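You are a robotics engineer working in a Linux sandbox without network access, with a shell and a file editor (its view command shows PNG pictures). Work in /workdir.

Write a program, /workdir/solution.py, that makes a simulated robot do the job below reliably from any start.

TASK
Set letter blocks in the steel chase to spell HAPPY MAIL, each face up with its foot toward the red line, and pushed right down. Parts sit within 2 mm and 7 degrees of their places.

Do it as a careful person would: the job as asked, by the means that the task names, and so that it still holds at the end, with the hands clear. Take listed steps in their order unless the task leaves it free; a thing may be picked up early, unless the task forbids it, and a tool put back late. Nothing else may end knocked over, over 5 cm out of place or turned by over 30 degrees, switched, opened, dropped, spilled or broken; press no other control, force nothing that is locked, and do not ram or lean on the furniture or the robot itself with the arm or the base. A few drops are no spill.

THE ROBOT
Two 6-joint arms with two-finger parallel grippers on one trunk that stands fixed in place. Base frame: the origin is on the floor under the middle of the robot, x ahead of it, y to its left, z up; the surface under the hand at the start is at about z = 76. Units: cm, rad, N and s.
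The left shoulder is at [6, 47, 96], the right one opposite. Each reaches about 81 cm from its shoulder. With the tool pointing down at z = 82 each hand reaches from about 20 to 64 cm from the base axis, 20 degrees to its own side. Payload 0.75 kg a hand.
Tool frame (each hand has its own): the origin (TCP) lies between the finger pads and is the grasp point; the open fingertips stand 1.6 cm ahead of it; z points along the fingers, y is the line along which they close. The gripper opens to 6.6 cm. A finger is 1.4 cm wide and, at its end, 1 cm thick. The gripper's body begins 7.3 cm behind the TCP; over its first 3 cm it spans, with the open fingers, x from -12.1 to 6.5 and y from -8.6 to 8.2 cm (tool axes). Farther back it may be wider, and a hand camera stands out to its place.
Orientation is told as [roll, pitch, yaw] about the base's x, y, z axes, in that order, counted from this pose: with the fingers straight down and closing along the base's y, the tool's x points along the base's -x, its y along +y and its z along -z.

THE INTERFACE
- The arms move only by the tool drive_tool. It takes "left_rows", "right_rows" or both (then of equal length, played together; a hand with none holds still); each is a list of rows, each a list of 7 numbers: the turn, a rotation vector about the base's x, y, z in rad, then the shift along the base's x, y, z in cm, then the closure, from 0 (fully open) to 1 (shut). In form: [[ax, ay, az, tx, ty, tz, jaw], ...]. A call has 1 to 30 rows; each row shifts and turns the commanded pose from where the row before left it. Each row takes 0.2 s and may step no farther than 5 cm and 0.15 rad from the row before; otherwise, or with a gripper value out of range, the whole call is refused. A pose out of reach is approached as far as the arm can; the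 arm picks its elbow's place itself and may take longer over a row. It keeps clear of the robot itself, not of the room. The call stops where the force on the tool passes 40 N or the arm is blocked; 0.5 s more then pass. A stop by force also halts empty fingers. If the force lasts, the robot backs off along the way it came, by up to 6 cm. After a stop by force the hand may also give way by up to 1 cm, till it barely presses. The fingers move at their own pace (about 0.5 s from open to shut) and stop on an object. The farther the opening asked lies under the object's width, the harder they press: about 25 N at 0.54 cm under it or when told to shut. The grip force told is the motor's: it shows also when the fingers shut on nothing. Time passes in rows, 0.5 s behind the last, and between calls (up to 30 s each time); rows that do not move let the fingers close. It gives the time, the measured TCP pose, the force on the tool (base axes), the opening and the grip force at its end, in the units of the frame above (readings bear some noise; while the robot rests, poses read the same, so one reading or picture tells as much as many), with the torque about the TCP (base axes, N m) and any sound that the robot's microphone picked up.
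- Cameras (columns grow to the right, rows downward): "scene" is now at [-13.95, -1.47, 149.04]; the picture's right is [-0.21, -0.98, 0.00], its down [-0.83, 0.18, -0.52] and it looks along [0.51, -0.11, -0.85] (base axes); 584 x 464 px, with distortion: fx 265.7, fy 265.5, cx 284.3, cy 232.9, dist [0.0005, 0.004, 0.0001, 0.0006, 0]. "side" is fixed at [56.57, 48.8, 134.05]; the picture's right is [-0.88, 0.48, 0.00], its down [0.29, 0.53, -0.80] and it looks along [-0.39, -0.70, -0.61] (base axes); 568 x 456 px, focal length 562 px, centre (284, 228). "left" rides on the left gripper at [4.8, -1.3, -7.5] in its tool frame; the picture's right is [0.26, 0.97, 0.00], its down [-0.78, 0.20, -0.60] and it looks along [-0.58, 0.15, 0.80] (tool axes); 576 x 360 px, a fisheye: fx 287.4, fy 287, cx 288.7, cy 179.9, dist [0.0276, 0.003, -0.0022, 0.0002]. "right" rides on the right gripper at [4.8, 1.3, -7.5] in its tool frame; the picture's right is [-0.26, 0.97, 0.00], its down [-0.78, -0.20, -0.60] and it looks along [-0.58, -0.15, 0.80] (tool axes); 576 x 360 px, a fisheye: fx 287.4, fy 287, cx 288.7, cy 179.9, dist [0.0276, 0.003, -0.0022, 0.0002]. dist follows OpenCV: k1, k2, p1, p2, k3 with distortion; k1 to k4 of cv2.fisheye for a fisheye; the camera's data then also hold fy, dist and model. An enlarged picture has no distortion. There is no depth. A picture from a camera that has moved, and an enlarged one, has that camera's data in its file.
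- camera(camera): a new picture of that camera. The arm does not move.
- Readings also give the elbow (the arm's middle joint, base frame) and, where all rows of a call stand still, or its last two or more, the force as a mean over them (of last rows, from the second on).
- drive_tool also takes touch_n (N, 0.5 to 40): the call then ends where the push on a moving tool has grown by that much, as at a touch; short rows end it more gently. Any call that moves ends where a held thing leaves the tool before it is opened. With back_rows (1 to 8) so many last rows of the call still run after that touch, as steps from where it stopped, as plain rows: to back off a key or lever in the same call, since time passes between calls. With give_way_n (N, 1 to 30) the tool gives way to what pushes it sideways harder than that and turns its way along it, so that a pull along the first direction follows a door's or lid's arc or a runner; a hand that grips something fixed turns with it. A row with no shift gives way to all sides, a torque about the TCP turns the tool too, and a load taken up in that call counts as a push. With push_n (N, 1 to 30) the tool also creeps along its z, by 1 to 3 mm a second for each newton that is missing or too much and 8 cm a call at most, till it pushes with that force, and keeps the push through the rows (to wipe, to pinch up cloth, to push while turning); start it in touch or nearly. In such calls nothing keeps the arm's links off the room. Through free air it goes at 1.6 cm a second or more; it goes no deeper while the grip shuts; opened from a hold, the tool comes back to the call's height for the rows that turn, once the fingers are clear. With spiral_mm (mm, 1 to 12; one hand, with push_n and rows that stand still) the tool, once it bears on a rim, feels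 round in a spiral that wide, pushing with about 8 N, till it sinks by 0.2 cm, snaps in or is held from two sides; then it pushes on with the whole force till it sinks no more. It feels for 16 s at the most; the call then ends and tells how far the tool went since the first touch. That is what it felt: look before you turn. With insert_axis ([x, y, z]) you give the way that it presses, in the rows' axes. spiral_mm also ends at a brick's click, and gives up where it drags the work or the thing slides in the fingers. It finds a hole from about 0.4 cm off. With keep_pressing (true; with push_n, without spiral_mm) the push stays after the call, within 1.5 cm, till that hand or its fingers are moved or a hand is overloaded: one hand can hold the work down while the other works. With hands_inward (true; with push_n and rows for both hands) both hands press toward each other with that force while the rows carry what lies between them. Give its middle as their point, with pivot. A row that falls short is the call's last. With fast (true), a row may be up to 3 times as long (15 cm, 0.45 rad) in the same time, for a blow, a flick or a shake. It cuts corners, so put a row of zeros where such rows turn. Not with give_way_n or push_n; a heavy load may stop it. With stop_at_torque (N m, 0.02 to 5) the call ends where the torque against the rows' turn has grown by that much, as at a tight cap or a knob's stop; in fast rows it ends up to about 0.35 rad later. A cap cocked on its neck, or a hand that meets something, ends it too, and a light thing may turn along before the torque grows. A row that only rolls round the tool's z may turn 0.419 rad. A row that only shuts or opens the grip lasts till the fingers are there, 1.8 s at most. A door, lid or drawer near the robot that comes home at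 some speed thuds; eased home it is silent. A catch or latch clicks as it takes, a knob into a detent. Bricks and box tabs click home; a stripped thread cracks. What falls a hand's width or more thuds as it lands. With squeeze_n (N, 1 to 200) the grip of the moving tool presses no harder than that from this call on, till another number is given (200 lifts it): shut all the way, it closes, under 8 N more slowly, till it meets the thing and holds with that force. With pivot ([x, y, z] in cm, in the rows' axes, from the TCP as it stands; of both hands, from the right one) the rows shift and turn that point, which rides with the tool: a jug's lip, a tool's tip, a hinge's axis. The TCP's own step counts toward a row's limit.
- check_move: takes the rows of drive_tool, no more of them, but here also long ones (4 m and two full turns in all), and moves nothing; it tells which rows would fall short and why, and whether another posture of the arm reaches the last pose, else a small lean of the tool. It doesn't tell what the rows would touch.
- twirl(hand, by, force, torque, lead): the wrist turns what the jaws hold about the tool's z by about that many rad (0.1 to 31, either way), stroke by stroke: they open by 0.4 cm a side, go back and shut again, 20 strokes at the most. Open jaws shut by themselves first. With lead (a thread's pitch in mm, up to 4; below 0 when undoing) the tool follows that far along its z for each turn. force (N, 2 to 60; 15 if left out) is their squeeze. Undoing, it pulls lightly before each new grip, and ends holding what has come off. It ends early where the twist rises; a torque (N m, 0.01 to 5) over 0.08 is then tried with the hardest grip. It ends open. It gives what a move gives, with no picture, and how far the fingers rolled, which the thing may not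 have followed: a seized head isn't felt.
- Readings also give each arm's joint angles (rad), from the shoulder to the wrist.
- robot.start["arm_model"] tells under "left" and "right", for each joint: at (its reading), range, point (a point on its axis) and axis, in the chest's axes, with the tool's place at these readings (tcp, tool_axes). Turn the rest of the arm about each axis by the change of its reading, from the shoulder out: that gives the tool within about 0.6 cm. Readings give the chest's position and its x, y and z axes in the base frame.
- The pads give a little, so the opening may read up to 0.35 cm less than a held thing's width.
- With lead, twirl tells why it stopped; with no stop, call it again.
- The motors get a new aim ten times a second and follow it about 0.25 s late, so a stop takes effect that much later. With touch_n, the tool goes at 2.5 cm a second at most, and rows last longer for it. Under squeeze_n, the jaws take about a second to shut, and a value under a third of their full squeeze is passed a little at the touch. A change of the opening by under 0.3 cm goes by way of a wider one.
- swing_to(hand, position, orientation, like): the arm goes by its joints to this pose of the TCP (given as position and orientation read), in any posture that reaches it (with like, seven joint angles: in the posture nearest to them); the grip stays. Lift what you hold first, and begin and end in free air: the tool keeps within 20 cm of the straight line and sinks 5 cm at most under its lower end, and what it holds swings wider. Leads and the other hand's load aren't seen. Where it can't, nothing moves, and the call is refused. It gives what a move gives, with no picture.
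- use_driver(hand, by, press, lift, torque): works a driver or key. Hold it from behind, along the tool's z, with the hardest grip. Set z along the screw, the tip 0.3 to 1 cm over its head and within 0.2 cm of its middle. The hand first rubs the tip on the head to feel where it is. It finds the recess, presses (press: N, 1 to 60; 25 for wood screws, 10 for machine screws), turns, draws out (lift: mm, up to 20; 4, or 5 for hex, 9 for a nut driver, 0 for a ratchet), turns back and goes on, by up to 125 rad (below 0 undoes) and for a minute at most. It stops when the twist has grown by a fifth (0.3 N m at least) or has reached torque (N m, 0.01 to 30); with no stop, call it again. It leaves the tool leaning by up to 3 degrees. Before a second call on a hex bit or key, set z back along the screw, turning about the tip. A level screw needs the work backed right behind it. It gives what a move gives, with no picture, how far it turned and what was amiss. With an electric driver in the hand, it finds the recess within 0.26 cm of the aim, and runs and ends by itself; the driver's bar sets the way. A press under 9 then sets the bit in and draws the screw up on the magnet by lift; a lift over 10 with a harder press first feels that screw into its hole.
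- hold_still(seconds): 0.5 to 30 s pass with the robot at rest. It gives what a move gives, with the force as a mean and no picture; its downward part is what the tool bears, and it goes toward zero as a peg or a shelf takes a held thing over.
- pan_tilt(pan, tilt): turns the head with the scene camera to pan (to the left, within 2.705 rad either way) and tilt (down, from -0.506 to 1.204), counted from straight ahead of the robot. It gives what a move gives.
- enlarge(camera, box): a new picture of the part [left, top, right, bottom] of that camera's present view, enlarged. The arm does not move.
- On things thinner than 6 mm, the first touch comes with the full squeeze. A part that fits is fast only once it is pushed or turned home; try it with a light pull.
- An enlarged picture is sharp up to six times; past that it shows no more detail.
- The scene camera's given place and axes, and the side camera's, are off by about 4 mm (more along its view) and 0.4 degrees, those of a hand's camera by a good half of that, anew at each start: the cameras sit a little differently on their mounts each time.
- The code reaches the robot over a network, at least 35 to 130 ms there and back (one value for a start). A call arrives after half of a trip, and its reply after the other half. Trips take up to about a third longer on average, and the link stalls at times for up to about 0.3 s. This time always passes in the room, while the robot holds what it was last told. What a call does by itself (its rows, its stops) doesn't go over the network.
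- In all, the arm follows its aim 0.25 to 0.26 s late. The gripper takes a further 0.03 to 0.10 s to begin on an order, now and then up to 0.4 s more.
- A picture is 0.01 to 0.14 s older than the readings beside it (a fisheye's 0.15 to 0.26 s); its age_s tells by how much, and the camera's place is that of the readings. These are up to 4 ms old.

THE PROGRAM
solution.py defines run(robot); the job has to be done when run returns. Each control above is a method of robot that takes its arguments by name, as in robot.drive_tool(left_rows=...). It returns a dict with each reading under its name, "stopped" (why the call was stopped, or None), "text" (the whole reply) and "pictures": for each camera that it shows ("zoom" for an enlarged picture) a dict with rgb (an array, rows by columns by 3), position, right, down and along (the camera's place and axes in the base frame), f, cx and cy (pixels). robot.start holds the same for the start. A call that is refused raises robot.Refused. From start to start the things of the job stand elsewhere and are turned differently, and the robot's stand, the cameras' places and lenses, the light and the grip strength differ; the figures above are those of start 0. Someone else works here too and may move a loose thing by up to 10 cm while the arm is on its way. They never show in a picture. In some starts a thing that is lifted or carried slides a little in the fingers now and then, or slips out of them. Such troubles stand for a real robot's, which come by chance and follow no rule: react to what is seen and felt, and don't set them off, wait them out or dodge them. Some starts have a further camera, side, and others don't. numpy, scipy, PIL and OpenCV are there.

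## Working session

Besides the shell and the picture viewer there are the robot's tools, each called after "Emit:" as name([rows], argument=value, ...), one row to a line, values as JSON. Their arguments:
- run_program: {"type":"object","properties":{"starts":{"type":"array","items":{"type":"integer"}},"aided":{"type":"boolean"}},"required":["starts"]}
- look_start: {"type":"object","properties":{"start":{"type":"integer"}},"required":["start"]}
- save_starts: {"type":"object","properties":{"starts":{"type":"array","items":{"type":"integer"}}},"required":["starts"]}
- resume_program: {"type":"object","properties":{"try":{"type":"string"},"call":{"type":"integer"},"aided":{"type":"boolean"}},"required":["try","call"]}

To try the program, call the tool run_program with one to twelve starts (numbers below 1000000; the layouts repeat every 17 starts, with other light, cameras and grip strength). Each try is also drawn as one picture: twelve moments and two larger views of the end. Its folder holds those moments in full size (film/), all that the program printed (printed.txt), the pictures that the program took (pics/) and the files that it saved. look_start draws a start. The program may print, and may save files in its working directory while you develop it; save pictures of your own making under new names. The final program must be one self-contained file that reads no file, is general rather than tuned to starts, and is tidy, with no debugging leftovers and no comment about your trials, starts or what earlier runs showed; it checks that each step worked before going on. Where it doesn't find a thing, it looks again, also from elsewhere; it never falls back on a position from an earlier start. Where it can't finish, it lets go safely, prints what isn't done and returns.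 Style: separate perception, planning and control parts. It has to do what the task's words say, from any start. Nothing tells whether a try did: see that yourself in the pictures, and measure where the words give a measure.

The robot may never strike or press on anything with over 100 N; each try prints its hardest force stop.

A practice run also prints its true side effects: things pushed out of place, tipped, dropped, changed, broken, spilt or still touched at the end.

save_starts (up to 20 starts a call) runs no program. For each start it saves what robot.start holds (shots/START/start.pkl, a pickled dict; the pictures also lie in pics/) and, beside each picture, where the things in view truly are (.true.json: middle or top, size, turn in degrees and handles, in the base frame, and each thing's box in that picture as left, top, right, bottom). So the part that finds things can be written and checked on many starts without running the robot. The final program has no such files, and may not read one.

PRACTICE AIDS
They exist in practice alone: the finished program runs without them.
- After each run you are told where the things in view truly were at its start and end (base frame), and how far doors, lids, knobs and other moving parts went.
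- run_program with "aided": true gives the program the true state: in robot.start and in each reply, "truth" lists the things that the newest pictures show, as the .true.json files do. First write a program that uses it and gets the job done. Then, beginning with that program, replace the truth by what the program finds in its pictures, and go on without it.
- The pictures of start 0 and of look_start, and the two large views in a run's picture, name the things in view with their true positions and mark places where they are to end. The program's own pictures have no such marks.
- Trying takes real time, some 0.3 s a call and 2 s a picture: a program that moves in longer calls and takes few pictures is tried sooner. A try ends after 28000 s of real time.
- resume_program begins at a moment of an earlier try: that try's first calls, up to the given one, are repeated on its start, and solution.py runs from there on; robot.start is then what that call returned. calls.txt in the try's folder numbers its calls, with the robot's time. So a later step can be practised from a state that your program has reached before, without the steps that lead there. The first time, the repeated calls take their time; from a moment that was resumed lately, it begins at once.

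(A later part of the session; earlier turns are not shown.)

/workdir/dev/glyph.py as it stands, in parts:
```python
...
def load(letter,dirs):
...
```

```bash
cd /workdir; cat src/e_handeye.py src/f_planning.py
```

```text
# ======================================================================
# Perception: what a hand's camera shows
# ======================================================================

# How far a block may be from where it is believed: on a level surface, in a pocket, or any way up.
STANDING_DOUBT = variances((0.15, 0.15, 0.02), (0, 0, 0.04))
SEATED_DOUBT = variances((0.1, 0.1, 0.3), 0.05)
WIDE_DOUBT = variances(0.5, 0.25, BLOCK_CENTRE)
LYING_DOUBT = variances(0.2, 0.06)
BLOCK_BIAS = variances((0.01, 0.01, 0.06), (0.02, 0.02, 0.003))


class HandEye:
    """Where a hand truly is, learnt from how known things look from it.

    The errors of the readings are six joint offsets, the sag of two joints, a shift of the
    whole arm, and a small rest that changes as the hand moves.
    """

    REST = variances(0.1, 0.006)

    def __init__(self, chain, start, side):
        reading = tool_reading(start, side)
        self.chain = chain
        self.told_mount = inverse(View(start["pictures"][side]).pose) @ reading
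        self.mount = self.told_mount
        self.reading = reading
        self.errors = np.zeros(17)
        self.spread = np.diag(np.r_[[0.035] * 6, [3e-4] * 2, [0.9, 0.9, 0.5], np.sqrt(np.diag(self.REST))] ** 2)
        self.narrow(self.slopes(reading, self.true_pose(reading)), np.linalg.inv(variances(1.2, 0.07)), 0)

    def true_pose(self, reading, errors=None):
        errors = self.errors if errors is None else errors
        q = self.chain.solve(reading)
        elbow, wrist = self.chain.reach(q)
        sag = [0, errors[6] * wrist, errors[7] * (wrist - elbow), 0, 0, 0]
        change = inverse(self.chain.pose(q)) @ self.chain.pose(q + errors[:6] + sag)
        return nudged(frame(errors[8:11]) @ reading @ change, errors[11:])

    def reading_for(self, pose, rounds=4):
        reading = pose
        for _ in range(rounds):
            reading = pose @ inverse(self.true_pose(reading)) @ reading
        return reading

    def slopes(self, reading, pose):
        """How the pose of a thing, as seen from the hand, changes with each error."""
        seen = inverse(self.true_pose(reading)) @ pose
        return np.transpose([step_to(seen, inverse(self.true_pose(reading, self.errors + change)) @ pose) / 1e-5
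                             for change in 1e-5 * np.eye(len(self.errors))])

    def narrow(self, slopes, information, other_spread):
        spread = slopes @ self.spread @ slopes.T + other_spread
        weight = np.linalg.solve(information @ spread + np.eye(6), information)
        self.spread = self.spread - self.spread @ slopes.T @ weight @ slopes @ self.spread
        self.spread = (self.spread + self.spread.T) / 2

    def loosen(self, shift):
        """Allows for the things having been measured anew."""
        self.spread[8:10, 8:10] += shift ** 2 * np.eye(2)

    def follow(self, reading):
        """Lets the rest fade with the way that the hand has gone."""
        step = step_to(self.reading, reading)
        kept = np.exp(-np.linalg.norm(step[:3]) / 15 - np.linalg.norm(step[3:]))
        fading = np.r_[np.ones(11), np.full(6, kept)]
        self.errors, self.spread = self.errors * fading, self.spread * np.outer(fading, fading)
        self.spread[11:, 11:] += (1 - kept ** 2) * self.REST
        self.reading = reading

    def find_fingers(self, view, opening):
        """Measures how the camera sits on the hand; False where the fingers don't show well."""
        fingers, spread = FingersShape(opening), variances(0.3, 0)
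        guess, _ = search(view, fingers.patterns(inverse(self.told_mount)[:3, 3]), self.told_mount, spread)
        sighting = fit(view, fingers, self.told_mount, spread, guess, 0.1)
        if sighting.support > 0.6:
            self.mount = sighting.pose
        return sighting.support > 0.6

    def in_camera(self, pose):
        return self.mount @ inverse(self.true_pose(self.reading)) @ pose

    def cover_blocks(self, view, blocks):
        for block in blocks:
            corners = carry(self.in_camera(block.pose), BLOCK_CORNERS * 1.03)
            if corners[:, 2].min() > 1:
                view.cover(corners)

    def sight(self, view, shape, pose, doubt, bias):
        """Learns from a thing believed to be within the doubt of the pose; gives its pose, or None if not seen."""
        prior, slopes = self.in_camera(pose), self.slopes(self.reading, pose)
        spread = slopes @ self.spread @ slopes.T + doubt + bias
        sighting = recognise(view, shape, prior, spread)
        if sighting is None:
            return None
        surprise = np.linalg.solve(spread, step_to(prior, sighting.pose))
        self.errors = self.errors + self.spread @ slopes.T @ surprise
        self.narrow(slopes, sighting.information, doubt + bias)
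        return nudged(pose, doubt @ surprise)

    def sight_chase(self, view, chase, blocks):
        self.cover_blocks(view, blocks)
        below = inverse(self.in_camera(chase)) @ self.mount
        bias = variances((0.01, 0.01, 0.03), (0.025, 0.008, 0.002), below[:3, 3] * [1, 1, 0])
        return self.sight(view, CHASE, chase, np.zeros((6, 6)), bias) is not None

    def sight_block(self, view, scene, block, doubt):
        """Measures a block, allowing for more than the doubt if need be; False where it doesn't show."""
        if block.letter == BLANK:
            return self.sight_blank(view, block)
        for allowed in [doubt, WIDE_DOUBT] if tilt(block.pose) < 0.05 else [WIDE_DOUBT]:
            pose = self.sight(view, scene.shape_of(block.letter, block.pose), block.pose, allowed, BLOCK_BIAS)
            if pose is not None:
                block.pose = pose
                return True
        return False

    @staticmethod
    def sight_blank(view, block):
        for pose in Plan([view], block.pose[2, 3] - BLOCK_HEIGHT + 2 * BLOCK_HALF).find_blanks(0.5):
            if within(block.pose, (0.6, 0.6), pose[:3, 3]):
                turn = wrap(4 * (heading(pose) - heading(block.pose))) / 4
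                block.pose = frame((*pose[:2, 3], block.pose[2, 3]), (heading(block.pose) + turn) * Z)
                return True
        return False

    def read_face(self, view, pose):
        """The block whose face, with any letter any way round, shows at this pose; None if that side is plain."""
        def match(block):
            prior = self.in_camera(block.pose)
            return search(view, LETTERS[block.letter].patterns(inverse(prior)[:3, 3]), prior, LYING_DOUBT, 600)[1]

        block = max((Block.as_seen(letter, pose @ frame(turn=quarter * np.pi / 2 * Z))
                     for letter in LETTERS for quarter in range(4)), key=match)
        block.pose = self.sight(view, LETTERS[block.letter], block.pose, LYING_DOUBT, BLOCK_BIAS)
        return None if block.pose is None else block

    def measure_hold(self, view, shape, hold):
        """The tool's pose in the frame of the block that it holds, or None; the block is then marked as hiding."""
        order = slice(None) if abs(hold[1, 1]) > 0.7 else [1, 0, 2]
        for slide, swing in ((0.2, 0.1), (0.5, 0.35), (0.9, 0.6)):
            spread = variances(np.array([slide, 0.06, slide])[order], np.array([0.025, swing, 0.025])[order], -0.6 * Z)
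            sighting = recognise(view, shape, self.mount @ inverse(hold), spread)
            if sighting is not None:
                view.cover(carry(sighting.pose, BLOCK_CORNERS * 1.03))
                return inverse(sighting.pose) @ self.mount
        return None

    def faces_foot(self, view, block):
        """Whether the block's foot, which bears a small letter, lies where it is believed to; None if not seen."""
        pose = self.in_camera(block.pose)
        side = np.sign(inverse(pose)[1, 3])
        wall = grid(*[np.linspace(-0.65, 0.65, 27)] * 2)[..., [0, 2, 1]] + [0, side * BLOCK_HALF, -1.15]
        colours, shown = view.colours(carry(pose, wall))
        if shown.mean() < 0.9:
            return None
        dark, light = np.percentile(colours[shown] @ DARK_TO_LIGHT, [4, 70])
        return (dark < 0.68 * light) == (side < 0)


# ======================================================================
# Planning
# ======================================================================

TRAVEL_Z, SWING_Z = TABLE_Z + TRAY_FLOOR + BLOCK_HEIGHT + 4.5, TABLE_Z + 18
LEANS, STEEP_LEANS = np.radians([0, -7, 7, -14, 14, -22, 22]), np.radians([-29, -35])
MOST_LEAN = np.radians(28)
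RELAY_COST, FAIR_COST = 3.5, 7.0

FINGERTIP_CORNERS = FINGERTIP + box_corners((-0.7, 0.7), (0, 1.0), [0])
FINGER_PLANES = ConvexHull(np.vstack([FINGER_BLADE, FINGERTIP_CORNERS])).equations
BLOCK_EDGES = np.vstack([np.linspace(a, b, 11) for a, b in itertools.combinations(BLOCK_CORNERS, 2)
                         if (a != b).sum() == 1])


@dataclass
class Grip:
    """A way to hold a block. At an even quarter the fingers lie on its head and its foot."""
    quarter: int
    lean: float
    depth: float = 1.05
    opening: float = 3.0

    @property
    def hold(self):
        """The tool's pose in the block's frame."""
        aside = 0.4 * np.sin(self.lean)
        tips = frame(turn=self.quarter * np.pi / 2 * Z) @ frame((-aside, 0, abs(aside) - self.depth))
        return tips @ FINGERS_DOWN @ frame(turn=self.lean * Y) @ frame(-FINGERTIP)

    def at(self, pose):
        """The tool's pose for a block that lies so, turned about the fingertips so that they close level."""
        tool = pose @ self.hold
        tips, closing = carry(tool, FINGERTIP), tool[:3, 1]
        return frame(tips, np.cross(closing, unit(closing * [1, 1, 0]))) @ frame(-tips) @ tool


@dataclass
class Transfer:
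    """One block taken by one hand to a pocket; with no slot, to the chase's margin; with no goal, aside."""
    cost: float
    side: str
    block: Block
    grip: Grip
    goal: np.ndarray = None
    slot: int = None


def fingertips(tool, opening):
    """The corners of both fingers' ends."""
    return carry(tool, np.vstack([(FINGERTIP_CORNERS + opening / 2 * Y) * [1, side, 1] for side in (-1, 1)]))


def cheapest(transfers, good_enough=0.0):
    """The first transfer that costs less than what is good enough, else the cheapest; None if there is none."""
    best = None
    for transfer in filter(None, transfers):
        if transfer.cost < (best.cost if best else np.inf):
            best = transfer
            if best.cost < good_enough:
                break
    return best


@dataclass
class Planner:
    """Chooses blocks, hands, grips and places to look from. Bumps are points where the fingers were held up."""
    scene: Scene
    eyes: dict
    bumps: list

    def strain(self, side, pose):
        """What it costs a hand to be at a pose; infinite out of reach."""
        chain = self.eyes[side].chain
        if chain.stretch(pose) > 0.99:
            return np.inf
        reading = self.eyes[side].reading_for(pose, rounds=1)
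        q, stretch = chain.solve(reading), chain.stretch(reading)
        if stretch > 0.965 or (q < chain.limits[:, 0] + 0.15).any() or (q > chain.limits[:, 1] - 0.15).any():
            return np.inf
        return max(0, stretch - 0.9) ** 2 * 400

    def others(self, block):
        """Points on the edges of all the other blocks."""
        return np.reshape([carry(b.pose, BLOCK_EDGES) for b in self.scene.blocks if b is not block], (-1, 3))

    def crowding(self, tool, opening, obstacles):
        """What it costs that the fingers come near the obstacles or the floor."""
        local = carry(inverse(tool), obstacles)
        local[:, 1] = np.abs(local[:, 1]) - opening / 2
        beside = (local @ FINGER_PLANES[:, :3].T + FINGER_PLANES[:, 3]).max(1).min(initial=np.inf)
        tips = fingertips(tool, opening)
        below = (tips[:, 2] - self.scene.floor(tips)).min()
        return 70 * max(0, 0.28 - beside, 0.2 - below) ** 2

    def grips(self, block, quarters, leans):
        """The ways to take a block up with the hand at one of these leans, as transfers with no goal."""
        obstacles = np.vstack([self.others(block), carry(block.pose, BLOCK_EDGES), *self.bumps])

        def awkwardness(grip):
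            unusual = abs(grip.opening - Grip.opening) + 2 * (Grip.depth - grip.depth)
            return unusual + self.crowding(grip.at(block.pose), grip.opening, obstacles)

        for quarter, lean in itertools.product(quarters, leans):
            square = block.pose @ Grip(quarter, 0).hold
            slant, own_lean = square[2, 1], lean - lean_of(square)
            if abs(slant) < 0.65 and -0.6 < own_lean < 1.15:
                grip = min((Grip(quarter, own_lean, depth, opening)
                            for depth in (Grip.depth, 0.7) for opening in (Grip.opening, 2.6, 3.6)), key=awkwardness)
                cost = 3 * lean ** 2 + 9 * own_lean ** 2 + 20 * slant ** 2 + awkwardness(grip)
                for side in self.eyes:
                    yield Transfer(cost + self.strain(side, raised(grip.at(block.pose), 1.5)), side, block, grip)

    def lead_to(self, grips, goal, slot=None):
        """The cheapest of the grips that also reaches the goal, or None."""
        transfers = []
        for t in grips:
            tool = goal @ t.grip.hold
            if t.cost < np.inf and abs(t.grip.lean) < MOST_LEAN:
                others = self.others(t.block)
                cost = t.cost + self.strain(t.side, raised(tool, 1.5))
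                cost += max(self.crowding(tool, opening, others) for opening in (2 * BLOCK_HALF, t.grip.opening))
                view_blocked = slot is not None and slot + np.sign(t.grip.hold[0, 0]) in self.scene.placed
                transfers.append(replace(t, cost=cost + 2 * view_blocked, goal=goal, slot=slot))
        return cheapest(transfers)

    def free(self, pose, half, block):
        """Whether no other loose block lies that near to a pose."""
        return not any(within(pose, half, b.pose[:3, 3]) for b in self.scene.loose if b is not block)

    def direct(self, block, slot):
        return self.lead_to(self.grips(block, (0, 2), LEANS), self.scene.chase @ seat(slot), slot)

    def relay(self, block, slot):
        """A transfer to the chase's margin, from where the block can go on to the slot; its cost is that of both."""
        grips = list(self.grips(block, range(4), LEANS))
        rest = replace(self, scene=replace(self.scene, loose=[b for b in self.scene.loose if b is not block]))
        transfers = []
        for place, quarter in itertools.product(range(len(TEXT)), range(4)):
            goal = self.scene.chase @ stand(place, quarter)
            first = self.lead_to(grips, goal) if self.free(goal, (2.6, 2.6), block) else None
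            second = first and rest.direct(Block(block.letter, goal), slot)
            if second:
                transfers.append(replace(first, cost=first.cost + second.cost + RELAY_COST))
        return cheapest(transfers)

    def aside(self, block):
        return cheapest(self.grips(block, range(4), [*LEANS, *STEEP_LEANS]))

    def fill(self, slot):
        """The next transfer toward filling a slot, or None; twin letters are shared out between their slots."""
        slots = [slot] + [s for s in self.scene.empty_slots if TEXT[s] == TEXT[slot] and s != slot]
        blocks = [b for b in self.scene.loose if b.letter == TEXT[slot] and not self.askew(b)]
        if not blocks:
            return None
        options = {(block, s): self.direct(block, s) for block in blocks for s in slots}
        block = min(itertools.permutations(blocks), key=lambda order: sum(
            options[pair].cost if options[pair] else 10 for pair in zip(order, slots)))[0]
        if not self.free(self.scene.chase @ seat(slot), (2.2, 3.4), block):
            return None
        return cheapest((way(block, slot) for way in (self.direct, self.relay)), RELAY_COST)

    def on_chase(self, block):
        return within(self.scene.chase, CHASE_HALF, block.pose[:3, 3])

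    def askew(self, block):
        """Whether a block has to be set aside before it can go to a pocket."""
        if block.letter == BLANK:
            return bool(self.scene.lost_letters)
        return not block.upright or (self.on_chase(block) and not block.foot_known)

    def next_transfer(self):
        """First what lies askew, then the slots from left to right, last what is in the way; None if nothing."""
        useful = itertools.chain(map(self.aside, filter(self.askew, self.scene.loose)),
                                 map(self.fill, self.scene.empty_slots))
        return cheapest(useful, FAIR_COST) or cheapest(map(self.aside, filter(self.on_chase, self.scene.loose)))

    def clearing(self, side, block, hold):
        """A pose for a held block on a free spot of the tray, as upright as the hand can set it, best foot forward."""
        scene, others = self.scene, self.others(block)
        tipped = frame(turn=(np.clip(lean_of(hold), -MOST_LEAN, MOST_LEAN) - lean_of(hold)) * hold[:3, 1])
        tipped[:3, 3] = -carry(tipped, BLOCK_CENTRE) * [1, 1, 0] - carry(tipped, BLOCK_CORNERS)[:, 2].min() * Z
        spots = [carry(block.pose, BLOCK_CENTRE)]
        if scene.tray is not None:
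            spots = carry(scene.tray, box_corners(*[np.linspace(3.5 - h, h - 3.5, int(h)) for h in TRAY_HALF], [0]))
        goals = [frame((*spot[:2], scene.floor(spot)), (heading(scene.chase) + eighth * np.pi / 4) * Z) @ tipped
                 for spot in spots for eighth in range(8)]

        def cost(goal):
            nearest = np.linalg.norm((others - carry(goal, BLOCK_CENTRE))[:, :2], axis=1).min(initial=4.0)
            return (self.strain(side, raised(goal @ hold, 1.5)) + 2 * (4.0 - nearest) ** 2
                    + 0.1 * np.linalg.norm((goal - scene.chase)[:3, 3]) + np.linalg.norm(turn_of(inverse(scene.chase) @ goal)))

        return min(goals, key=cost)

    def ranked(self, poses):
        """The (hand, tool pose) pairs that are within reach, the easiest first, from (cost, hand, pose) items."""
        costs = [(cost + self.strain(side, pose), side, pose) for cost, side, pose in poses]
        return [(side, pose) for cost, side, pose in sorted(costs, key=lambda item: item[0]) if cost < np.inf]

    def wall_lookouts(self, block, walls):
        """Where the block's foot (-1) or its head (1) can be seen from."""
        lookouts = []
        for side, quarter, lean in itertools.product(self.eyes, range(4), LEANS):
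            tool = raised(Grip(quarter, lean).hold, 4.0)
            aside = (tool @ inverse(self.eyes[side].mount))[1, 3]
            if np.sign(aside) in walls:
                pose = block.pose @ frame((np.sign(aside) * 7.0 - aside) * Y) @ tool
                lookouts.append((12 * lean ** 2 + 0.5 * (quarter % 2 == 0), side, pose))
        return self.ranked(lookouts)

    def seat_lookouts(self, slot, busy_side):
        """Where a set block and the chase beside it can be seen from, best with the hand that is at work."""
        goal = self.scene.chase @ seat(slot)
        return self.ranked((12 * lean ** 2 + 2 * (side != busy_side) + 0.1 * quarter, side,
                            raised(goal @ Grip(quarter, lean).hold, 3.0))
                           for side, quarter, lean in itertools.product(self.eyes, (0, 2), LEANS))

    def overviews(self):
        """Where the hands' cameras can see the chase, the tray and the table beside them from, part by part."""
        for along, yaw in itertools.product((0, 12, -12, 24), (0, np.pi / 2, -np.pi / 2)):
            pose = frame((*carry(self.scene.chase, (along, 7, 0))[:2], TRAVEL_Z + 5), yaw * Z) @ FINGERS_DOWN
            yield from self.ranked((0, side, pose) for side in self.eyes)[:1]
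```

```bash
cd /workdir; cat src/g_control.py src/h_job.py
```

```text
# ======================================================================
# Control: one arm
# ======================================================================

class Setback(Exception):
    """A step did not work as meant."""


class Arm:
    """Moves a hand to true poses, making up for the friction and the sag of its joints."""

    # How far a joint's aim has to lie from it while it moves back or forth; the shoulder's lag grows with the reach.
    BACK_LAG = np.array([-2.3, -3.0, -13.5, -3.5, -4.0, -3.0]) / 1000
    FORTH_LAG = np.array([2.3, -4.0, 2.0, 3.5, 4.0, 3.0]) / 1000
    BACK_LAG_PER_CM = np.array([0, -0.85, 0, 0, 0, 0]) / 1000
    LEAST_MOVE = np.array([0.4, 0.5, 0.8, 1.5, 1.5, 3.0]) / 1000
    LENS_BOX = [170, 0, 410, 200]

    def __init__(self, robot, side):
        self.robot, self.side = robot, side
        self.chain = Chain(robot.start, side)
        self.eye = HandEye(self.chain, robot.start, side)
        self.rest = frame((32, 45 * np.sign(self.chain.shoulder[1]), 104)) @ FINGERS_DOWN
        self.trim = np.zeros((2, 6))
        self.jaw, self.block, self.hold = 0.0, None, None
        self.note(robot.start)
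        self.guess_aim()

    def note(self, reply):
        self.reading, self.opening = tool_reading(reply, self.side), reply[self.side + "_opening"]
        return reply

    @property
    def pose(self):
        return self.eye.true_pose(self.reading)

    @property
    def held(self):
        """The pose of the block in the fingers."""
        return self.pose @ inverse(self.hold)

    def guess_aim(self):
        """Estimates the commanded pose, which isn't known at the start or after a stop."""
        q = self.chain.solve(self.reading)
        self.aim, self.aim_known = self.chain.pose(q + self.lag(q, 0)), False

    def check(self, reply):
        if self.note(reply)["stopped"]:
            self.guess_aim()
            raise Setback(f"the {self.side} hand was stopped: {reply['stopped']}")

    def swing(self, reading):
        """Goes through free air to a pose as read, which also makes the aim known."""
        angles = Rotation.from_matrix((reading @ FINGERS_DOWN)[:3, :3]).as_euler("xyz")
        self.check(self.robot.swing_to(hand=self.side, position=reading[:3, 3].tolist(), orientation=angles.tolist(),
                                       like=self.chain.as_told(self.chain.solve(reading)).tolist()))
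        self.aim, self.aim_known = reading, True

    def play(self, steps):
        """Plays turn-and-shift steps of any length, and lets the arm come to rest."""
        rows = []
        for step in steps + [np.zeros(6)] * 2:
            parts = int(max(np.linalg.norm(step[:3]) / 0.145, np.linalg.norm(step[3:]) / 4.8)) + 1
            rows += [[*(np.array(step) / parts).tolist(), self.jaw]] * parts
        for first in range(0, len(rows), 30):
            self.check(self.robot.drive_tool(**{self.side + "_rows": rows[first:first + 30]}))

    def lag(self, q, ways):
        """The lead that joints need to move back (-1) or forth (1), or to stay where they are (0)."""
        back = self.BACK_LAG + self.BACK_LAG_PER_CM * self.chain.reach(q)[1] + self.trim[0]
        forth = self.FORTH_LAG + self.trim[1]
        return (forth + back) / 2 + ways * (forth - back) / 2

    def drive(self, goal, pace=2.5, free=True):
        """Goes straight to a pose as read, about pace cm a row; in free air it learns from what it misses."""
        start, end = self.chain.solve(self.reading), self.chain.solve(goal)
        shift = goal[:3, 3] - self.reading[:3, 3]
        count = int(max(np.linalg.norm(shift) / pace, np.abs(end - start).max() / 0.11)) + 1
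        path = [start]
        for share in (1 - np.cos(np.linspace(0, np.pi, count + 1)[1:])) / 2:
            reading = self.chain.pose(start + share * (end - start))
            reading[:3, 3] = self.reading[:3, 3] + share * shift
            path.append(self.chain.solve(reading))
        ways = np.sign(np.diff(path, axis=0)) * (np.ptp(path, axis=0) > self.LEAST_MOVE)
        aims = [self.aim] + [self.chain.pose(q + self.lag(q, way)) for q, way in zip(path[1:], ways)]
        self.aim = aims[-1]
        self.play([np.r_[turn_of(new @ inverse(old)), (new - old)[:3, 3]] for old, new in zip(aims, aims[1:])])
        if free and self.aim_known and np.linalg.norm((goal - self.reading)[:3, 3]) < 0.45:
            missed = np.clip(end - self.chain.solve(self.reading), -0.006, 0.006)
            self.trim += 0.12 * missed * [ways[-1] < 0, ways[-1] > 0]

    def go(self, pose, pace=2.5, free=True):
        goal = self.eye.reading_for(pose)
        if self.chain.stretch(goal) > 0.992:
            raise Setback(f"a pose is out of the {self.side} hand's reach")
        self.drive(goal, pace, free)

    def settle(self, pose, tolerance, leeway=0.22):
        """Corrects the hand until it is over the pose to within the tolerance, and within the leeway of its height."""
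        for slack in np.linspace(1, 2, 8):
            now = self.pose
            off = (pose - now)[:3, 3]
            turned = np.linalg.norm(step_to(now, pose)[3:]) > 0.012 * slack
            if np.linalg.norm(off[:2]) < tolerance * slack and abs(off[2]) < leeway and not turned:
                return
            goal = (pose if turned else now).copy()
            goal[:3, 3] = pose[:3, 3] - np.clip(off[2], -leeway / 2, leeway / 2) * Z
            self.go(goal)
        if np.linalg.norm((pose - self.pose)[:3, 3]) > 0.6:
            raise Setback(f"something is in the {self.side} hand's way")

    def lower(self, pose):
        """Sinks slowly toward a pose; gives how far above it the hand was held up."""
        self.go(pose, pace=0.35, free=False)
        return (self.pose - pose)[2, 3]

    def touch_down(self, pose):
        """Lowers the held block until it stands; gives how far above the tool's pose that is."""
        for depth in (0.3, 0.6, 0.9):
            if self.lower(raised(pose, -depth)) > 0.3:
                break
        return (self.pose - pose)[2, 3]

    def release(self, opening):
        """Stops pressing and opens the fingers."""
        self.go(self.pose, free=False)
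        self.set_opening(opening)
        self.block = None

    def rise(self, height):
        """Goes up until the tool is at least at that height, drawing in where the reach demands it."""
        if self.pose[2, 3] < height - 0.3:
            goal = raised(self.reading, height - self.pose[2, 3])
            while self.chain.stretch(goal) > 0.985:
                goal[:2, 3] += 0.2 * unit((self.chain.shoulder - goal[:3, 3])[:2])
            self.drive(goal, pace=1.2)

    def travel(self, pose, height):
        """Goes to a pose by a way on which the tool stays at least at that height."""
        self.rise(height)
        self.go(raised(pose, max(0, height - pose[2, 3])))
        if pose[2, 3] < height:
            self.go(pose, pace=1.0)

    def park(self):
        if np.linalg.norm((self.reading - self.rest)[:3, 3]) > 3 or not self.aim_known:
            self.rise(TRAVEL_Z)
            self.rise(SWING_Z)
            try:
                self.swing(self.rest)
            except self.robot.Refused:
                self.drive(self.rest)
                self.swing(self.rest)

    def set_opening(self, opening):
        self.jaw = 1 - opening / FULL_OPENING
        self.play([])

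    def holds_block(self):
        return self.jaw == 1 and 1.55 < self.opening < 2.45

    def picture(self, enlarged):
        self.eye.follow(self.reading)
        if enlarged:
            view = View(self.robot.enlarge(camera=self.side, box=self.LENS_BOX)["pictures"]["zoom"])
        else:
            view = View(self.robot.camera(camera=self.side)["pictures"][self.side])
        view.pose = self.pose @ inverse(self.eye.mount)
        return view

    def look(self, enlarged=True):
        """What the hand's camera sees, with the fingers marked as hiding."""
        view = self.picture(enlarged)
        for body in FingersShape(max(self.opening, 2 * BLOCK_HALF * self.holds_block())).bodies():
            view.cover(carry(self.eye.mount, body))
        return view


# ======================================================================
# Control: the job
# ======================================================================

MOST_ROUNDS, MOST_TRANSFERS = 16, 80
HEAD_POSES = [(0.0, 0.98), (0.0, 0.98), (0.2, 0.9), (-0.2, 1.05)]


class Job:
    def __init__(self, robot):
        self.robot = robot
        self.arms = {side: Arm(robot, side) for side in ("left", "right")}
        self.eyes = {side: arm.eye for side, arm in self.arms.items()}
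        self.calibrated, self.busy_side = set(), None
        self.scene, self.bumps, self.overviews = None, [], []
        self.unchecked, self.reseated = list(POCKET_X), Counter()
        self.transfers = self.idle_rounds = 0

    @property
    def planner(self):
        return Planner(self.scene, self.eyes, self.bumps)

    def run(self):
        """Works in rounds, each from a fresh look at the table; gives whether the job is done."""
        for _ in range(MOST_ROUNDS):
            try:
                self.withdraw()
                self.survey()
                if not self.scene.empty_slots and not self.unchecked:
                    return True
                self.work()
            except (Setback, self.robot.Refused) as setback:
                print("Looking again:", setback)
        return False

    def withdraw(self):
        """Frees the hands and takes them out of the head camera's way."""
        for arm in self.arms.values():
            if arm.block is not None and not arm.holds_block():
                arm.block = None
                arm.set_opening(Grip.opening)
            if not arm.aim_known:
                arm.park()
            if arm.block is not None:
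                self.set_aside(arm)
        for arm in self.arms.values():
            arm.park()

    def give_up(self):
        """Leaves with the hands empty and clear, as far as that goes, and tells what isn't done."""
        for _ in range(3):
            try:
                self.withdraw()
                break
            except (Setback, self.robot.Refused) as setback:
                print("The hands are not clear:", setback)
        empty = self.scene.empty_slots if self.scene else list(POCKET_X)
        for label, slots in (("Not set:", empty), ("Not checked:", [s for s in self.unchecked if s not in empty])):
            if slots:
                print(label, ", ".join(f"{TEXT[slot]} in place {slot + 1}" for slot in slots))

    def survey(self):
        """Reads the table anew, with the head turned otherwise where the last looks led to nothing."""
        pan, dip = HEAD_POSES[self.idle_rounds % len(HEAD_POSES)]
        self.idle_rounds += 1
        self.robot.pan_tilt(pan=pan, tilt=dip)
        wide = View(self.robot.camera(camera="scene")["pictures"]["scene"])
        views = [View(self.robot.enlarge(camera="scene", box=box)["pictures"]["zoom"]) for box in zoom_boxes(wide)]
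        scene = read_scene(views, self.scene)
        if scene is None:
            raise Setback("the chase was not found")
        for eye in self.eyes.values():
            eye.loosen(0.1)
        self.scene = scene
        self.overviews = list(self.planner.overviews())

    def work(self):
        while (self.scene.empty_slots or self.unchecked) and self.transfers < MOST_TRANSFERS:
            if not self.scene.empty_slots:
                self.inspect(self.unchecked[-1])
            elif (transfer := self.planner.next_transfer()) is None:
                self.search()
            elif transfer.side not in self.calibrated:
                self.take_up(transfer.side)
            elif transfer.block.letter == BLANK and not transfer.block.foot_known:
                self.find_face(transfer.block)
            elif transfer.goal is not None and not transfer.block.foot_known:
                self.find_foot(transfer.block)
            else:
                self.transfers += 1
                self.carry_out(transfer)

    # ---- Looking with the hands

    def take_up(self, side):
        """The arm, with the other one out of its way and its errors known."""
        for other, arm in self.arms.items():
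            if other != side:
                arm.park()
        if side not in self.calibrated:
            self.calibrate(self.arms[side])
            self.calibrated.add(side)
        self.busy_side = side
        return self.arms[side]

    def look_from(self, side, pose):
        """The arm, with its open hand at the pose."""
        arm = self.take_up(side)
        arm.travel(pose, TRAVEL_Z)
        arm.set_opening(FULL_OPENING)
        return arm

    def calibrate(self, arm):
        """Finds the fingers in the hand's camera, and then the hand from three looks at the chase."""
        toward = np.sign(arm.chain.shoulder[1] - self.scene.chase[1, 3])
        spot = self.scene.chase[:3, 3] + [0, 4 * toward, 0]
        spot[1] = toward * max(toward * spot[1], 0)
        poses = [frame(spot + height * Z, toward * yaw * Z) @ FINGERS_DOWN
                 for height, yaw in ((11, 0), (8, -0.6), (7, -1.2))]
        arm.set_opening(FULL_OPENING)
        view = View(self.robot.start["pictures"][arm.side])
        for pose in poses + [None]:
            if arm.eye.find_fingers(view, arm.opening):
                break
            if pose is None:
                raise Setback(f"the {arm.side} fingers were not found")
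            arm.travel(raised(pose, 4), TRAVEL_Z)
            view = arm.picture(enlarged=False)
        for pose in poses:
            arm.travel(pose, TRAVEL_Z)
            self.find_chase(arm, arm.look(enlarged=pose is poses[-1]))

    def find_chase(self, arm, view):
        """Corrects the hand's pose by the chase in this picture or, failing that, in a wide one."""
        others = [block for block in self.scene.blocks if block is not arm.block]
        if not arm.eye.sight_chase(view, self.scene.chase, others):
            held = [Block(arm.block.letter, arm.held)] if arm.block else []
            if not arm.eye.sight_chase(arm.look(enlarged=False), self.scene.chase, others + held):
                raise Setback("the chase is not where it was")

    def measure(self, arm, block):
        """Measures a loose block in a new picture, and gives that."""
        view = arm.look()
        if not arm.eye.sight_block(view, self.scene, block, STANDING_DOUBT):
            self.scene.phantoms.append(block)
            raise Setback(f"{block.letter} is not where it was")
        return view

    def find_foot(self, block):
        """Looks at a side of a block whose letter reads the same upside down."""
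        for side, pose in self.planner.wall_lookouts(block, (-1, 1))[:4]:
            arm = self.look_from(side, pose)
            view = self.measure(arm, block)
            if not block.upright:
                return
            as_believed = arm.eye.faces_foot(view, block)
            if as_believed is not None:
                block.pose = block.pose @ frame(turn=np.pi * (not as_believed) * Z)
                block.foot_known = True
                return
        raise Setback(f"the foot of {block.letter} was not seen")

    def find_face(self, blank):
        """Looks at the sides of what may be a toppled block, until one shows a letter or nothing is found there."""
        misses = 0
        for _ in range(4):
            for lookout in self.planner.wall_lookouts(blank, [-1])[:1]:
                arm = self.look_from(*lookout)
                view = arm.look()
                misses += not arm.eye.sight_blank(view, blank)
                if arm.eye.read_face(view, lying(blank.pose)):
                    blank.foot_known = True
                    return
            if misses > 1:
                self.scene.loose.remove(blank)
                self.scene.phantoms.append(blank)
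                return
            blank.pose = blank.pose @ frame(turn=np.pi / 2 * Z)
        blank.foot_known = True

    def search(self):
        """Looks over the table from near by for blocks that the head's camera doesn't show."""
        if not self.scene.lost_letters:
            raise Setback("no block can be taken to its pocket")
        known = len(self.scene.blocks)
        while len(self.scene.blocks) == known:
            if not self.overviews:
                self.scene.phantoms.clear()
                raise Setback("not found: " + ", ".join(self.scene.lost_letters))
            view = self.look_from(*self.overviews.pop(0)).look(enlarged=False)
            self.scene.add_letters([view])
            self.scene.proofread()
            self.scene.add_blanks([view])

    def inspect(self, slot):
        """Looks at a set block once more, after all its neighbours are in."""
        lookouts = self.planner.seat_lookouts(slot, self.busy_side)
        if not lookouts:
            raise Setback(f"no hand gets over {TEXT[slot]}")
        arm = self.look_from(*lookouts[0])
        self.find_chase(arm, arm.look())
        self.unchecked.remove(slot)
        self.check_seat(arm, slot)

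    def check_seat(self, arm, slot):
        """Counts a set block as loose again unless it is right down in its pocket."""
        block, goal = self.scene.placed[slot], self.scene.chase @ seat(slot)
        block.pose = goal
        if not arm.eye.sight_block(arm.look(), self.scene, block, SEATED_DOUBT):
            raise Setback(f"{block.letter} is not in its pocket")
        off, leniency = step_to(goal, block.pose), 1 + 0.2 * self.reseated[slot]
        if max(np.linalg.norm(off[:2]) / 0.3, off[2] / 0.12, np.linalg.norm(off[3:]) / 0.07) > leniency:
            print(f"{block.letter} is not right down")
            self.reseated[slot] += 1
            self.scene.loose.append(self.scene.placed.pop(slot))

    # ---- Moving blocks

    def carry_out(self, transfer):
        arm, block, grip = self.approach(transfer), transfer.block, transfer.grip
        planned = block.pose
        self.measure(arm, block)
        if (np.abs(step_to(planned, block.pose)) > [0.7, 0.7, 0.7, 0.15, 0.15, 0.25]).any():
            return
        self.unchecked = list(POCKET_X)
        self.pick(arm, block, grip)
        if transfer.goal is None:
            self.set_aside(arm)
            if block.letter == BLANK:
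                self.turn_up(block)
        elif transfer.slot is None:
            self.stand_on_margin(arm, transfer.goal, grip.opening)
        else:
            self.insert(arm, transfer.goal, grip.opening)
            self.scene.loose.remove(block)
            self.scene.placed[transfer.slot] = block
            self.check_seat(arm, transfer.slot)
        self.idle_rounds = 0

    def approach(self, transfer):
        """The arm, with its open hand over the block."""
        arm = self.take_up(transfer.side)
        arm.travel(raised(transfer.grip.at(transfer.block.pose), 3.2), TRAVEL_Z)
        arm.set_opening(transfer.grip.opening)
        return arm

    def pick(self, arm, block, grip):
        grasp = grip.at(block.pose)
        arm.go(raised(grasp, 1.6), pace=0.8)
        arm.settle(raised(grasp, 1.6), 0.1, leeway=0.35)
        if arm.lower(raised(grasp, 0.1)) < 0.45:
            arm.settle(grasp, 0.15, leeway=0.15)
        if (arm.pose - grasp)[2, 3] > 0.3:
            self.bumps.extend(fingertips(arm.pose, grip.opening))
            raise Setback(f"the fingers did not get down beside {block.letter}")
        arm.set_opening(0)
        missed = step_to(grasp, arm.pose)[:3] * [1, 0, 1]
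        arm.block, arm.hold = block, grip.hold @ frame(missed)
        if not arm.holds_block():
            raise Setback(f"{block.letter} is not between the fingers")

    def check_hold(self, arm):
        """Measures the held block and the chase in one picture."""
        view, shape = arm.look(), self.scene.shape_of(arm.block.letter, arm.held)
        hold = arm.eye.measure_hold(view, shape, arm.hold) if arm.holds_block() else None
        if hold is None:
            raise Setback(f"{arm.block.letter} is not in the fingers as it was")
        arm.hold = hold
        self.find_chase(arm, view)

    def hover_over(self, arm, pose, tolerance):
        """Brings the held block from above to just over a pose."""
        if abs(lean_of(arm.hold)) > MOST_LEAN + 0.05:
            raise Setback(f"{arm.block.letter} has turned in the fingers")
        arm.go(raised(pose, 0.75) @ arm.hold, pace=0.6)
        arm.settle(raised(pose, 0.7) @ arm.hold, 0.15)
        self.check_hold(arm)
        arm.settle(raised(pose, 0.5) @ arm.hold, tolerance)

    @staticmethod
    def leave(arm, pose, opening):
        """Lets go of the held block, which stands at the pose, and lifts the fingers clear of it."""
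        arm.block.pose = pose
        arm.release(opening)
        arm.go(raised(arm.pose, 2.5), pace=0.6)

    def stand_on_margin(self, arm, goal, opening):
        arm.travel(raised(goal, 2.0) @ arm.hold, TRAVEL_Z + 0.3)
        self.check_hold(arm)
        self.hover_over(arm, goal, 0.08)
        if arm.touch_down(goal @ arm.hold) > 0.5:
            raise Setback(f"something is under {arm.block.letter}")
        self.leave(arm, goal, opening)

    def insert(self, arm, goal, opening):
        """Tries the pocket's mouth lightly, and pushes the block right down once it has entered."""
        mouth, aside = raised(goal, POCKET_DEPTH), np.zeros(3)
        arm.travel(raised(mouth, 2.0) @ arm.hold, TRAVEL_Z + 0.3)
        self.check_hold(arm)
        for _ in range(8):
            self.hover_over(arm, mouth @ frame(aside), 0.04)
            arm.lower(mouth @ frame(aside - 0.55 * Z) @ arm.hold)
            self.check_hold(arm)
            off = carry(inverse(mouth) @ arm.held, -BLOCK_HEIGHT * Z) + BLOCK_HEIGHT * Z
            if off[2] + 2 * np.abs(off[:2]).max() < -0.1 and tilt(arm.held) < 0.1:
                arm.lower(goal @ frame(off * [0.5, 0.5, 0] - 0.4 * Z) @ arm.hold)
                self.check_hold(arm)
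                if (arm.held - goal)[2, 3] < 0.4 and tilt(arm.held) < 0.1:
                    return self.leave(arm, goal, opening)
            aside[:2] = np.clip(aside[:2] - 0.7 * off[:2], -0.13, 0.13)
            arm.go(raised(arm.pose, (mouth - arm.held)[2, 3] + 1.2), pace=0.6)
            self.check_hold(arm)
        raise Setback(f"{arm.block.letter} did not go into its pocket")

    def set_aside(self, arm):
        """Stands the held block on a free spot; one that the hand can't quite turn up falls the last bit."""
        arm.rise(TRAVEL_Z + 0.5)
        if arm.block.letter != BLANK:
            hold = arm.eye.measure_hold(arm.look(), LETTERS[arm.block.letter], arm.hold)
            arm.hold = arm.hold if hold is None else hold
        goal = self.planner.clearing(arm.side, arm.block, arm.hold)
        arm.travel(raised(goal, 1.0) @ arm.hold, TRAVEL_Z + 0.5)
        arm.settle(raised(goal, 1.0) @ arm.hold, 0.15)
        arm.touch_down(goal @ arm.hold)
        self.leave(arm, standing(goal), Grip.opening)

    def turn_up(self, block):
        """Takes a toppled block from the side of its face and stands it up; one that lies face down is rolled over."""
        block.pose, block.foot_known = lying(block.pose), False
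        for looked in (False, True):
            transfer = self.planner.aside(block)
            if transfer is None:
                raise Setback("no hand gets at the toppled block")
            arm = self.approach(transfer)
            if not looked and (face := arm.eye.read_face(arm.look(), block.pose)):
                block.letter, block.pose, block.foot_known = face.letter, face.pose, face.foot_known
        self.pick(arm, block, transfer.grip)
        self.set_aside(arm)


def run(robot):
    job = Job(robot)
    if job.run():
        print(f"{TEXT} is set.")
    else:
        job.give_up()
```

```bash
cd /workdir; ps aux | grep -c "grab.py"; ps aux | grep grab.py | head -3; cat dev/grab.py; cat /tmp/g1.txt /tmp/g2.txt; ls /tmp/*.pkl; cat dev/hooks.py | head -120
```

```text
3
agent     2718  0.0  0.0   4320  2668 ?        S    21:09   0:00 grep grab.py
# replays a run with its own sources and saves every view with its believed pose and the truth
import sys,re,pickle,glob,os,json,time
d=sys.argv[1]
code=open(d+'/solution.py').read(); code=code[:code.index('# ---- development wrapper')]
exec(code)
from PIL import Image
exec(open('/workdir/dev/replay.py').read().split('\n',1)[1].split('def replay')[0])
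R=Fake(d,int(sys.argv[2])); OUT=[]; TR={}
def truth():
    return [t for t in R.calls[R.i-1][2].get('truth',[]) if 'block' in t['name'] or 'chase' in t['name']]
exec(HOOKS,globals(),{'say':lambda *a:0}); del FITS
j=Job(R)
def pack(v): 
    x=dict(v.__dict__); x['rgb']=v.rgb.astype(np.uint8); x['clear']=v.clear.astype(np.uint8); return x
look=Arm.look
def look2(a,enlarged=True):
    v=look(a,enlarged); import inspect,copy
    who=inspect.stack()[1].function
    if who in('measure','approach','turn_up','find_face'):
        loc=inspect.stack()[1].frame.f_locals; b=loc.get('block') or loc.get('blank')
        OUT.append(dict(call=R.i,who=who,views=[pack(v)],truth=truth(),block=b and (b.letter,b.pose.copy()),chase=j.scene.chase,tray=j.scene.tray,eye=dict(copy.deepcopy(a.eye.__dict__),chain=None),side=a.side))
    return v
Arm.look=look2
rs=read_scene
def read_scene(views,earlier):
    s=rs(views,earlier)
    T={(t['name'],tuple(t['centre'])):t for c in R.calls[R.i-3:R.i] for t in c[2].get('truth',[]) if 'block' in t['name'] or 'chase' in t['name']}
    if 0: OUT.append(dict(call=R.i,who='head',views=[pack(v) for v in views],truth=list(T.values()),chase=s.chase,tray=s.tray))
    return s
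try: j.run()
except End: pass
pickle.dump(OUT,open('/tmp/grab_%s.pkl'%os.path.basename(d),'wb')); print(d,len(OUT),R.i,len(R.calls))
/tmp/blanks.pkl
def install(say):
    import sys
    G=globals(); G['sys']=sys; G['print']=(lambda p:lambda *a,**k:(p(*a,**k),k or say('PRINT',*a)))(print)
    def hook(cls,name,after=None,before=None):
        f=getattr(cls,name) if cls else G[name]
        def g(*a,**k):
            b=before(*a,**k) if before else None
            r=f(*a,**k)
            if after: after(r,b,*a,**k)
            return r
        if cls: setattr(cls,name,g)
        else: G[name]=g
    mm=lambda s:np.r_[s[:3]*10,np.degrees(s[3:])]
    last={}
    hook(None,'search',lambda r,b,*a,**k:last.update(match=r[1]))
    def fitted(r,b,view,shape,prior,spread,*a):
        n=[k for k,v in LETTERS.items() if v is shape or SUNK_LETTERS[k] is shape] or [type(shape).__name__[:5]]
        say('   fit',n[0],'match %.2f sup %.2f'%(last['match'],r.support),'d',mm(step_to(prior,r.pose)),'sd',mm(np.sqrt(np.diag(spread))))
        if 'FITS' in G:
            import copy; v=copy.copy(view); v.clear=view.clear.astype(np.uint8); v.rgb=last.setdefault(id(view),(view.rgb.astype(np.uint8),view))[0]; view.tag=v.tag=getattr(view,'tag',len(FITS)); last.pop(id(view)); FITS.append((v,shape,prior,r))
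    hook(None,'fit',fitted)
    hook(Job,'carry_out',before=lambda j,t:say('TRANSFER',t.block.letter.replace(BLANK,'?'),t.side,t.grip,t.slot,'%.1f'%t.cost,t.block.pose[:3,3]))
    hook(Job,'survey',lambda r,b,j:say('SURVEY chase',j.scene.chase[:3,3],'placed',{s:b.letter for s,b in j.scene.placed.items()},'loose',''.join(b.letter.replace(BLANK,'?') for b in j.scene.loose)))
    hook(Job,'calibrate',lambda r,b,j,a:say('CALIB',a.side,a.eye.errors*np.r_[[57.3]*6,1e3,1e3,[1]*6,[57.3]*3]))
    hook(HandEye,'faces_foot',lambda r,b,*a:say('  foot as believed',r))
    hook(HandEye,'measure_hold',lambda r,b,e,v,l,h:r is not None and say('  hold change',mm(step_to(inverse(h),inverse(r)))))
    hook(HandEye,'sight',lambda r,b,e,v,s,p,*a:r is not None and s is not CHASE and say('  block moved',mm(step_to(p,r))))
    def went(r,b,a,pose,*x,**k):
        n=a.pose; say('    go',a.side[0],pose[:3,3],'off mm',(n-pose)[:3,3]*10,'deg',np.degrees(turn_of(n@inverse(pose))),'' if k.get('free',True) else 'CONTACT')
    hook(Arm,'go',went)
    hook(Arm,'settle',lambda r,b,a,p,*x,**k:say('  settled',(a.pose-p)[:3,3]*10))
    def checked(r,b,j,a):
        h=inverse(j.scene.chase)@a.held; c=carry(h,-BLOCK_HEIGHT*Z); say('  HELD',a.block.letter,"foot mm",np.array([(c[0]%PITCH-PITCH/2),c[1]-POCKET_Y,c[2]])*10,'tilt %.1f'%np.degrees(tilt(h)),'depth %.2f'%-carry(a.hold,FINGERTIP)[2])
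    hook(Job,'check_hold',checked)
    hook(Job,'survey',before=lambda *a:say('survey...'))
    hook(Job,'set_aside',before=lambda j,a:say('ASIDE',a.block.letter))
    hook(Job,'inspect',before=lambda j,s:say('INSPECT',s))
    hook(Job,'check_seat',lambda r,b,j,a,s:say('  SEAT',s,a.side[0],mm(step_to(j.scene.chase@seat(s),b.pose))),lambda j,a,s:j.scene.placed[s])
    hook(HandEye,'read_face',lambda r,b,e,v,p:say('  FACE',r and r.letter,'at',p[:3,3],p[:3,2]))
    hook(Plan,'find_blanks',lambda r,b,p,*a:say('  BLANKS',[(x[:2,3],int(np.degrees(heading(x)))) for x in r]))
    hook(Job,'turn_up',before=lambda j,b:say('TURNUP',b.pose[:3,3]))
    hook(Job,'find_face',before=lambda j,b:say('EXAMINE',b.pose[:3,3]))
    hook(Job,'search',before=lambda j:say('SEARCH',j.scene.lost_letters))
    hook(Arm,'set_opening',lambda r,b,a,o:say('  opening',o,a.opening))
install(say)
```

```bash
cd /workdir; cat dev/lib.py | head -60; ls runs | tail -22 | tr '\n' ' '; ls runs/019_start39/pics | tail -8; python3 - <<'E'
import json,glob
fs=sorted(glob.glob('runs/019_start39/pics/*.json'))
n=0
for f in fs[8:30]:
    d=json.load(open(f)); print(f.split('/')[-1],{k:d[k] for k in('along','f','cx','cy') if k in d}); n+=1
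    if n>9:break
E
cat /tmp/g1.txt /tmp/g2.txt
```

```text
import sys,json,glob,pickle,time,os
from PIL import Image
for f in sorted(glob.glob('/workdir/src/[a-z]_*.py')): exec(compile(open(f).read(),f,'exec'))
np.set_printoptions(precision=3,suppress=True,linewidth=200)
def loadpic(f):
    d=json.load(open(f[:-4]+'.json')); d['rgb']=np.array(Image.open(f).convert('RGB')); return d
def sheet(ims,cols,name='/workdir/pics/a.png',sc=1):
    ims=[Image.fromarray(p if p.dtype==np.uint8 else np.clip(p,0,255).astype(np.uint8)).convert('RGB') for p in ims]
    ims=[i.resize((int(i.size[0]*sc),int(i.size[1]*sc)),Image.LANCZOS) for i in ims]
    w=max(i.size[0] for i in ims); h=max(i.size[1] for i in ims)
    W=Image.new('RGB',(w*cols,h*((len(ims)+cols-1)//cols)))
    for j,i in enumerate(ims): W.paste(i,((j%cols)*w,(j//cols)*h))
    W.save(name)
def overlay(view,items,gamma=.7,mask=True):
    im=(255*(view.rgb/255.)**gamma).astype(np.uint8).copy()
    if mask:
        e=cv2.morphologyEx(view.clear,cv2.MORPH_GRADIENT,np.ones((2,2)))>0; im[e]=(80,80,255)
    for shape,pose in items:
        P,T,C=shape.edges(inverse(pose)[:3,3]); u=view.project(carry(pose,P))
        for (x,y),c in zip(np.round(u).astype(int),C):
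            if 0<=x<im.shape[1]-1 and 0<=y<im.shape[0]-1: im[y:y+2,x:x+2]=(0,255,0) if c.any() else (255,255,0)
    return im
def crop(view,items,centre,half=100,sc=4,gamma=.6):
    x0,y0=(np.array(centre)-half).astype(int); M=np.array([[sc,0,-x0*sc],[0,sc,-y0*sc]],float)
    im=cv2.warpAffine((255*(view.rgb/255.)**gamma).astype(np.uint8),M,(2*half*sc,)*2,flags=cv2.INTER_CUBIC)
    for shape,pose,col in items:
        P,T,C=shape.edges(inverse(pose)[:3,3]); u=(view.project(carry(pose,P))-[x0,y0])*sc
        for x,y in np.round(u).astype(int): cv2.circle(im,(int(x),int(y)),1,col,-1)
    return im
def asview(d):
    v=View.__new__(View); v.__dict__.update(d); v.rgb=v.rgb.astype(np.float32); v.clear=v.clear.astype(np.float32); return v
015_start118 015_start119 015_start120 015_start125 015_start127 016_start134 016_start136 016_start137 016_start141 016_start144 016_start152 017_start0 017_start5 018_start0 018_start14 018_start5 019_start0 019_start14 019_start19 019_start23 019_start39 019_start5 994_zoom.json
994_zoom.png
995_zoom.json
995_zoom.png
996_zoom.json
996_zoom.png
999_right.json
999_right.png
011_left.json {'along': [0.574, 0.1606, -0.8029], 'f': 287.4, 'cx': 288.7, 'cy': 179.9}
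014_left.json {'along': [0.5388, -0.1925, -0.8201], 'f': 287.4, 'cx': 288.7, 'cy': 179.9}
016_zoom.json {'along': [0.3406, -0.4872, -0.8041], 'f': 567.5, 'cx': 284.3, 'cy': 483.3}
020_zoom.json {'along': [-0.5219, -0.1352, -0.8422], 'f': 567.5, 'cx': 284.3, 'cy': 483.3}
025_zoom.json {'along': [-0.4251, -0.1606, -0.8908], 'f': 567.5, 'cx': 284.3, 'cy': 483.3}
045_zoom.json {'along': [-0.2179, 0.3196, -0.9222], 'f': 567.5, 'cx': 284.3, 'cy': 483.3}
047_zoom.json {'along': [-0.2135, 0.3258, -0.921], 'f': 567.5, 'cx': 284.3, 'cy': 483.3}
051_zoom.json {'along': [-0.1902, 0.3184, -0.9286], 'f': 567.5, 'cx': 284.3, 'cy': 483.3}
053_zoom.json {'along': [-0.194, 0.3164, -0.9286], 'f': 567.5, 'cx': 284.3, 'cy': 483.3}
058_zoom.json {'along': [-0.1912, 0.3188, -0.9284], 'f': 567.5, 'cx': 284.3, 'cy': 483.3}
```

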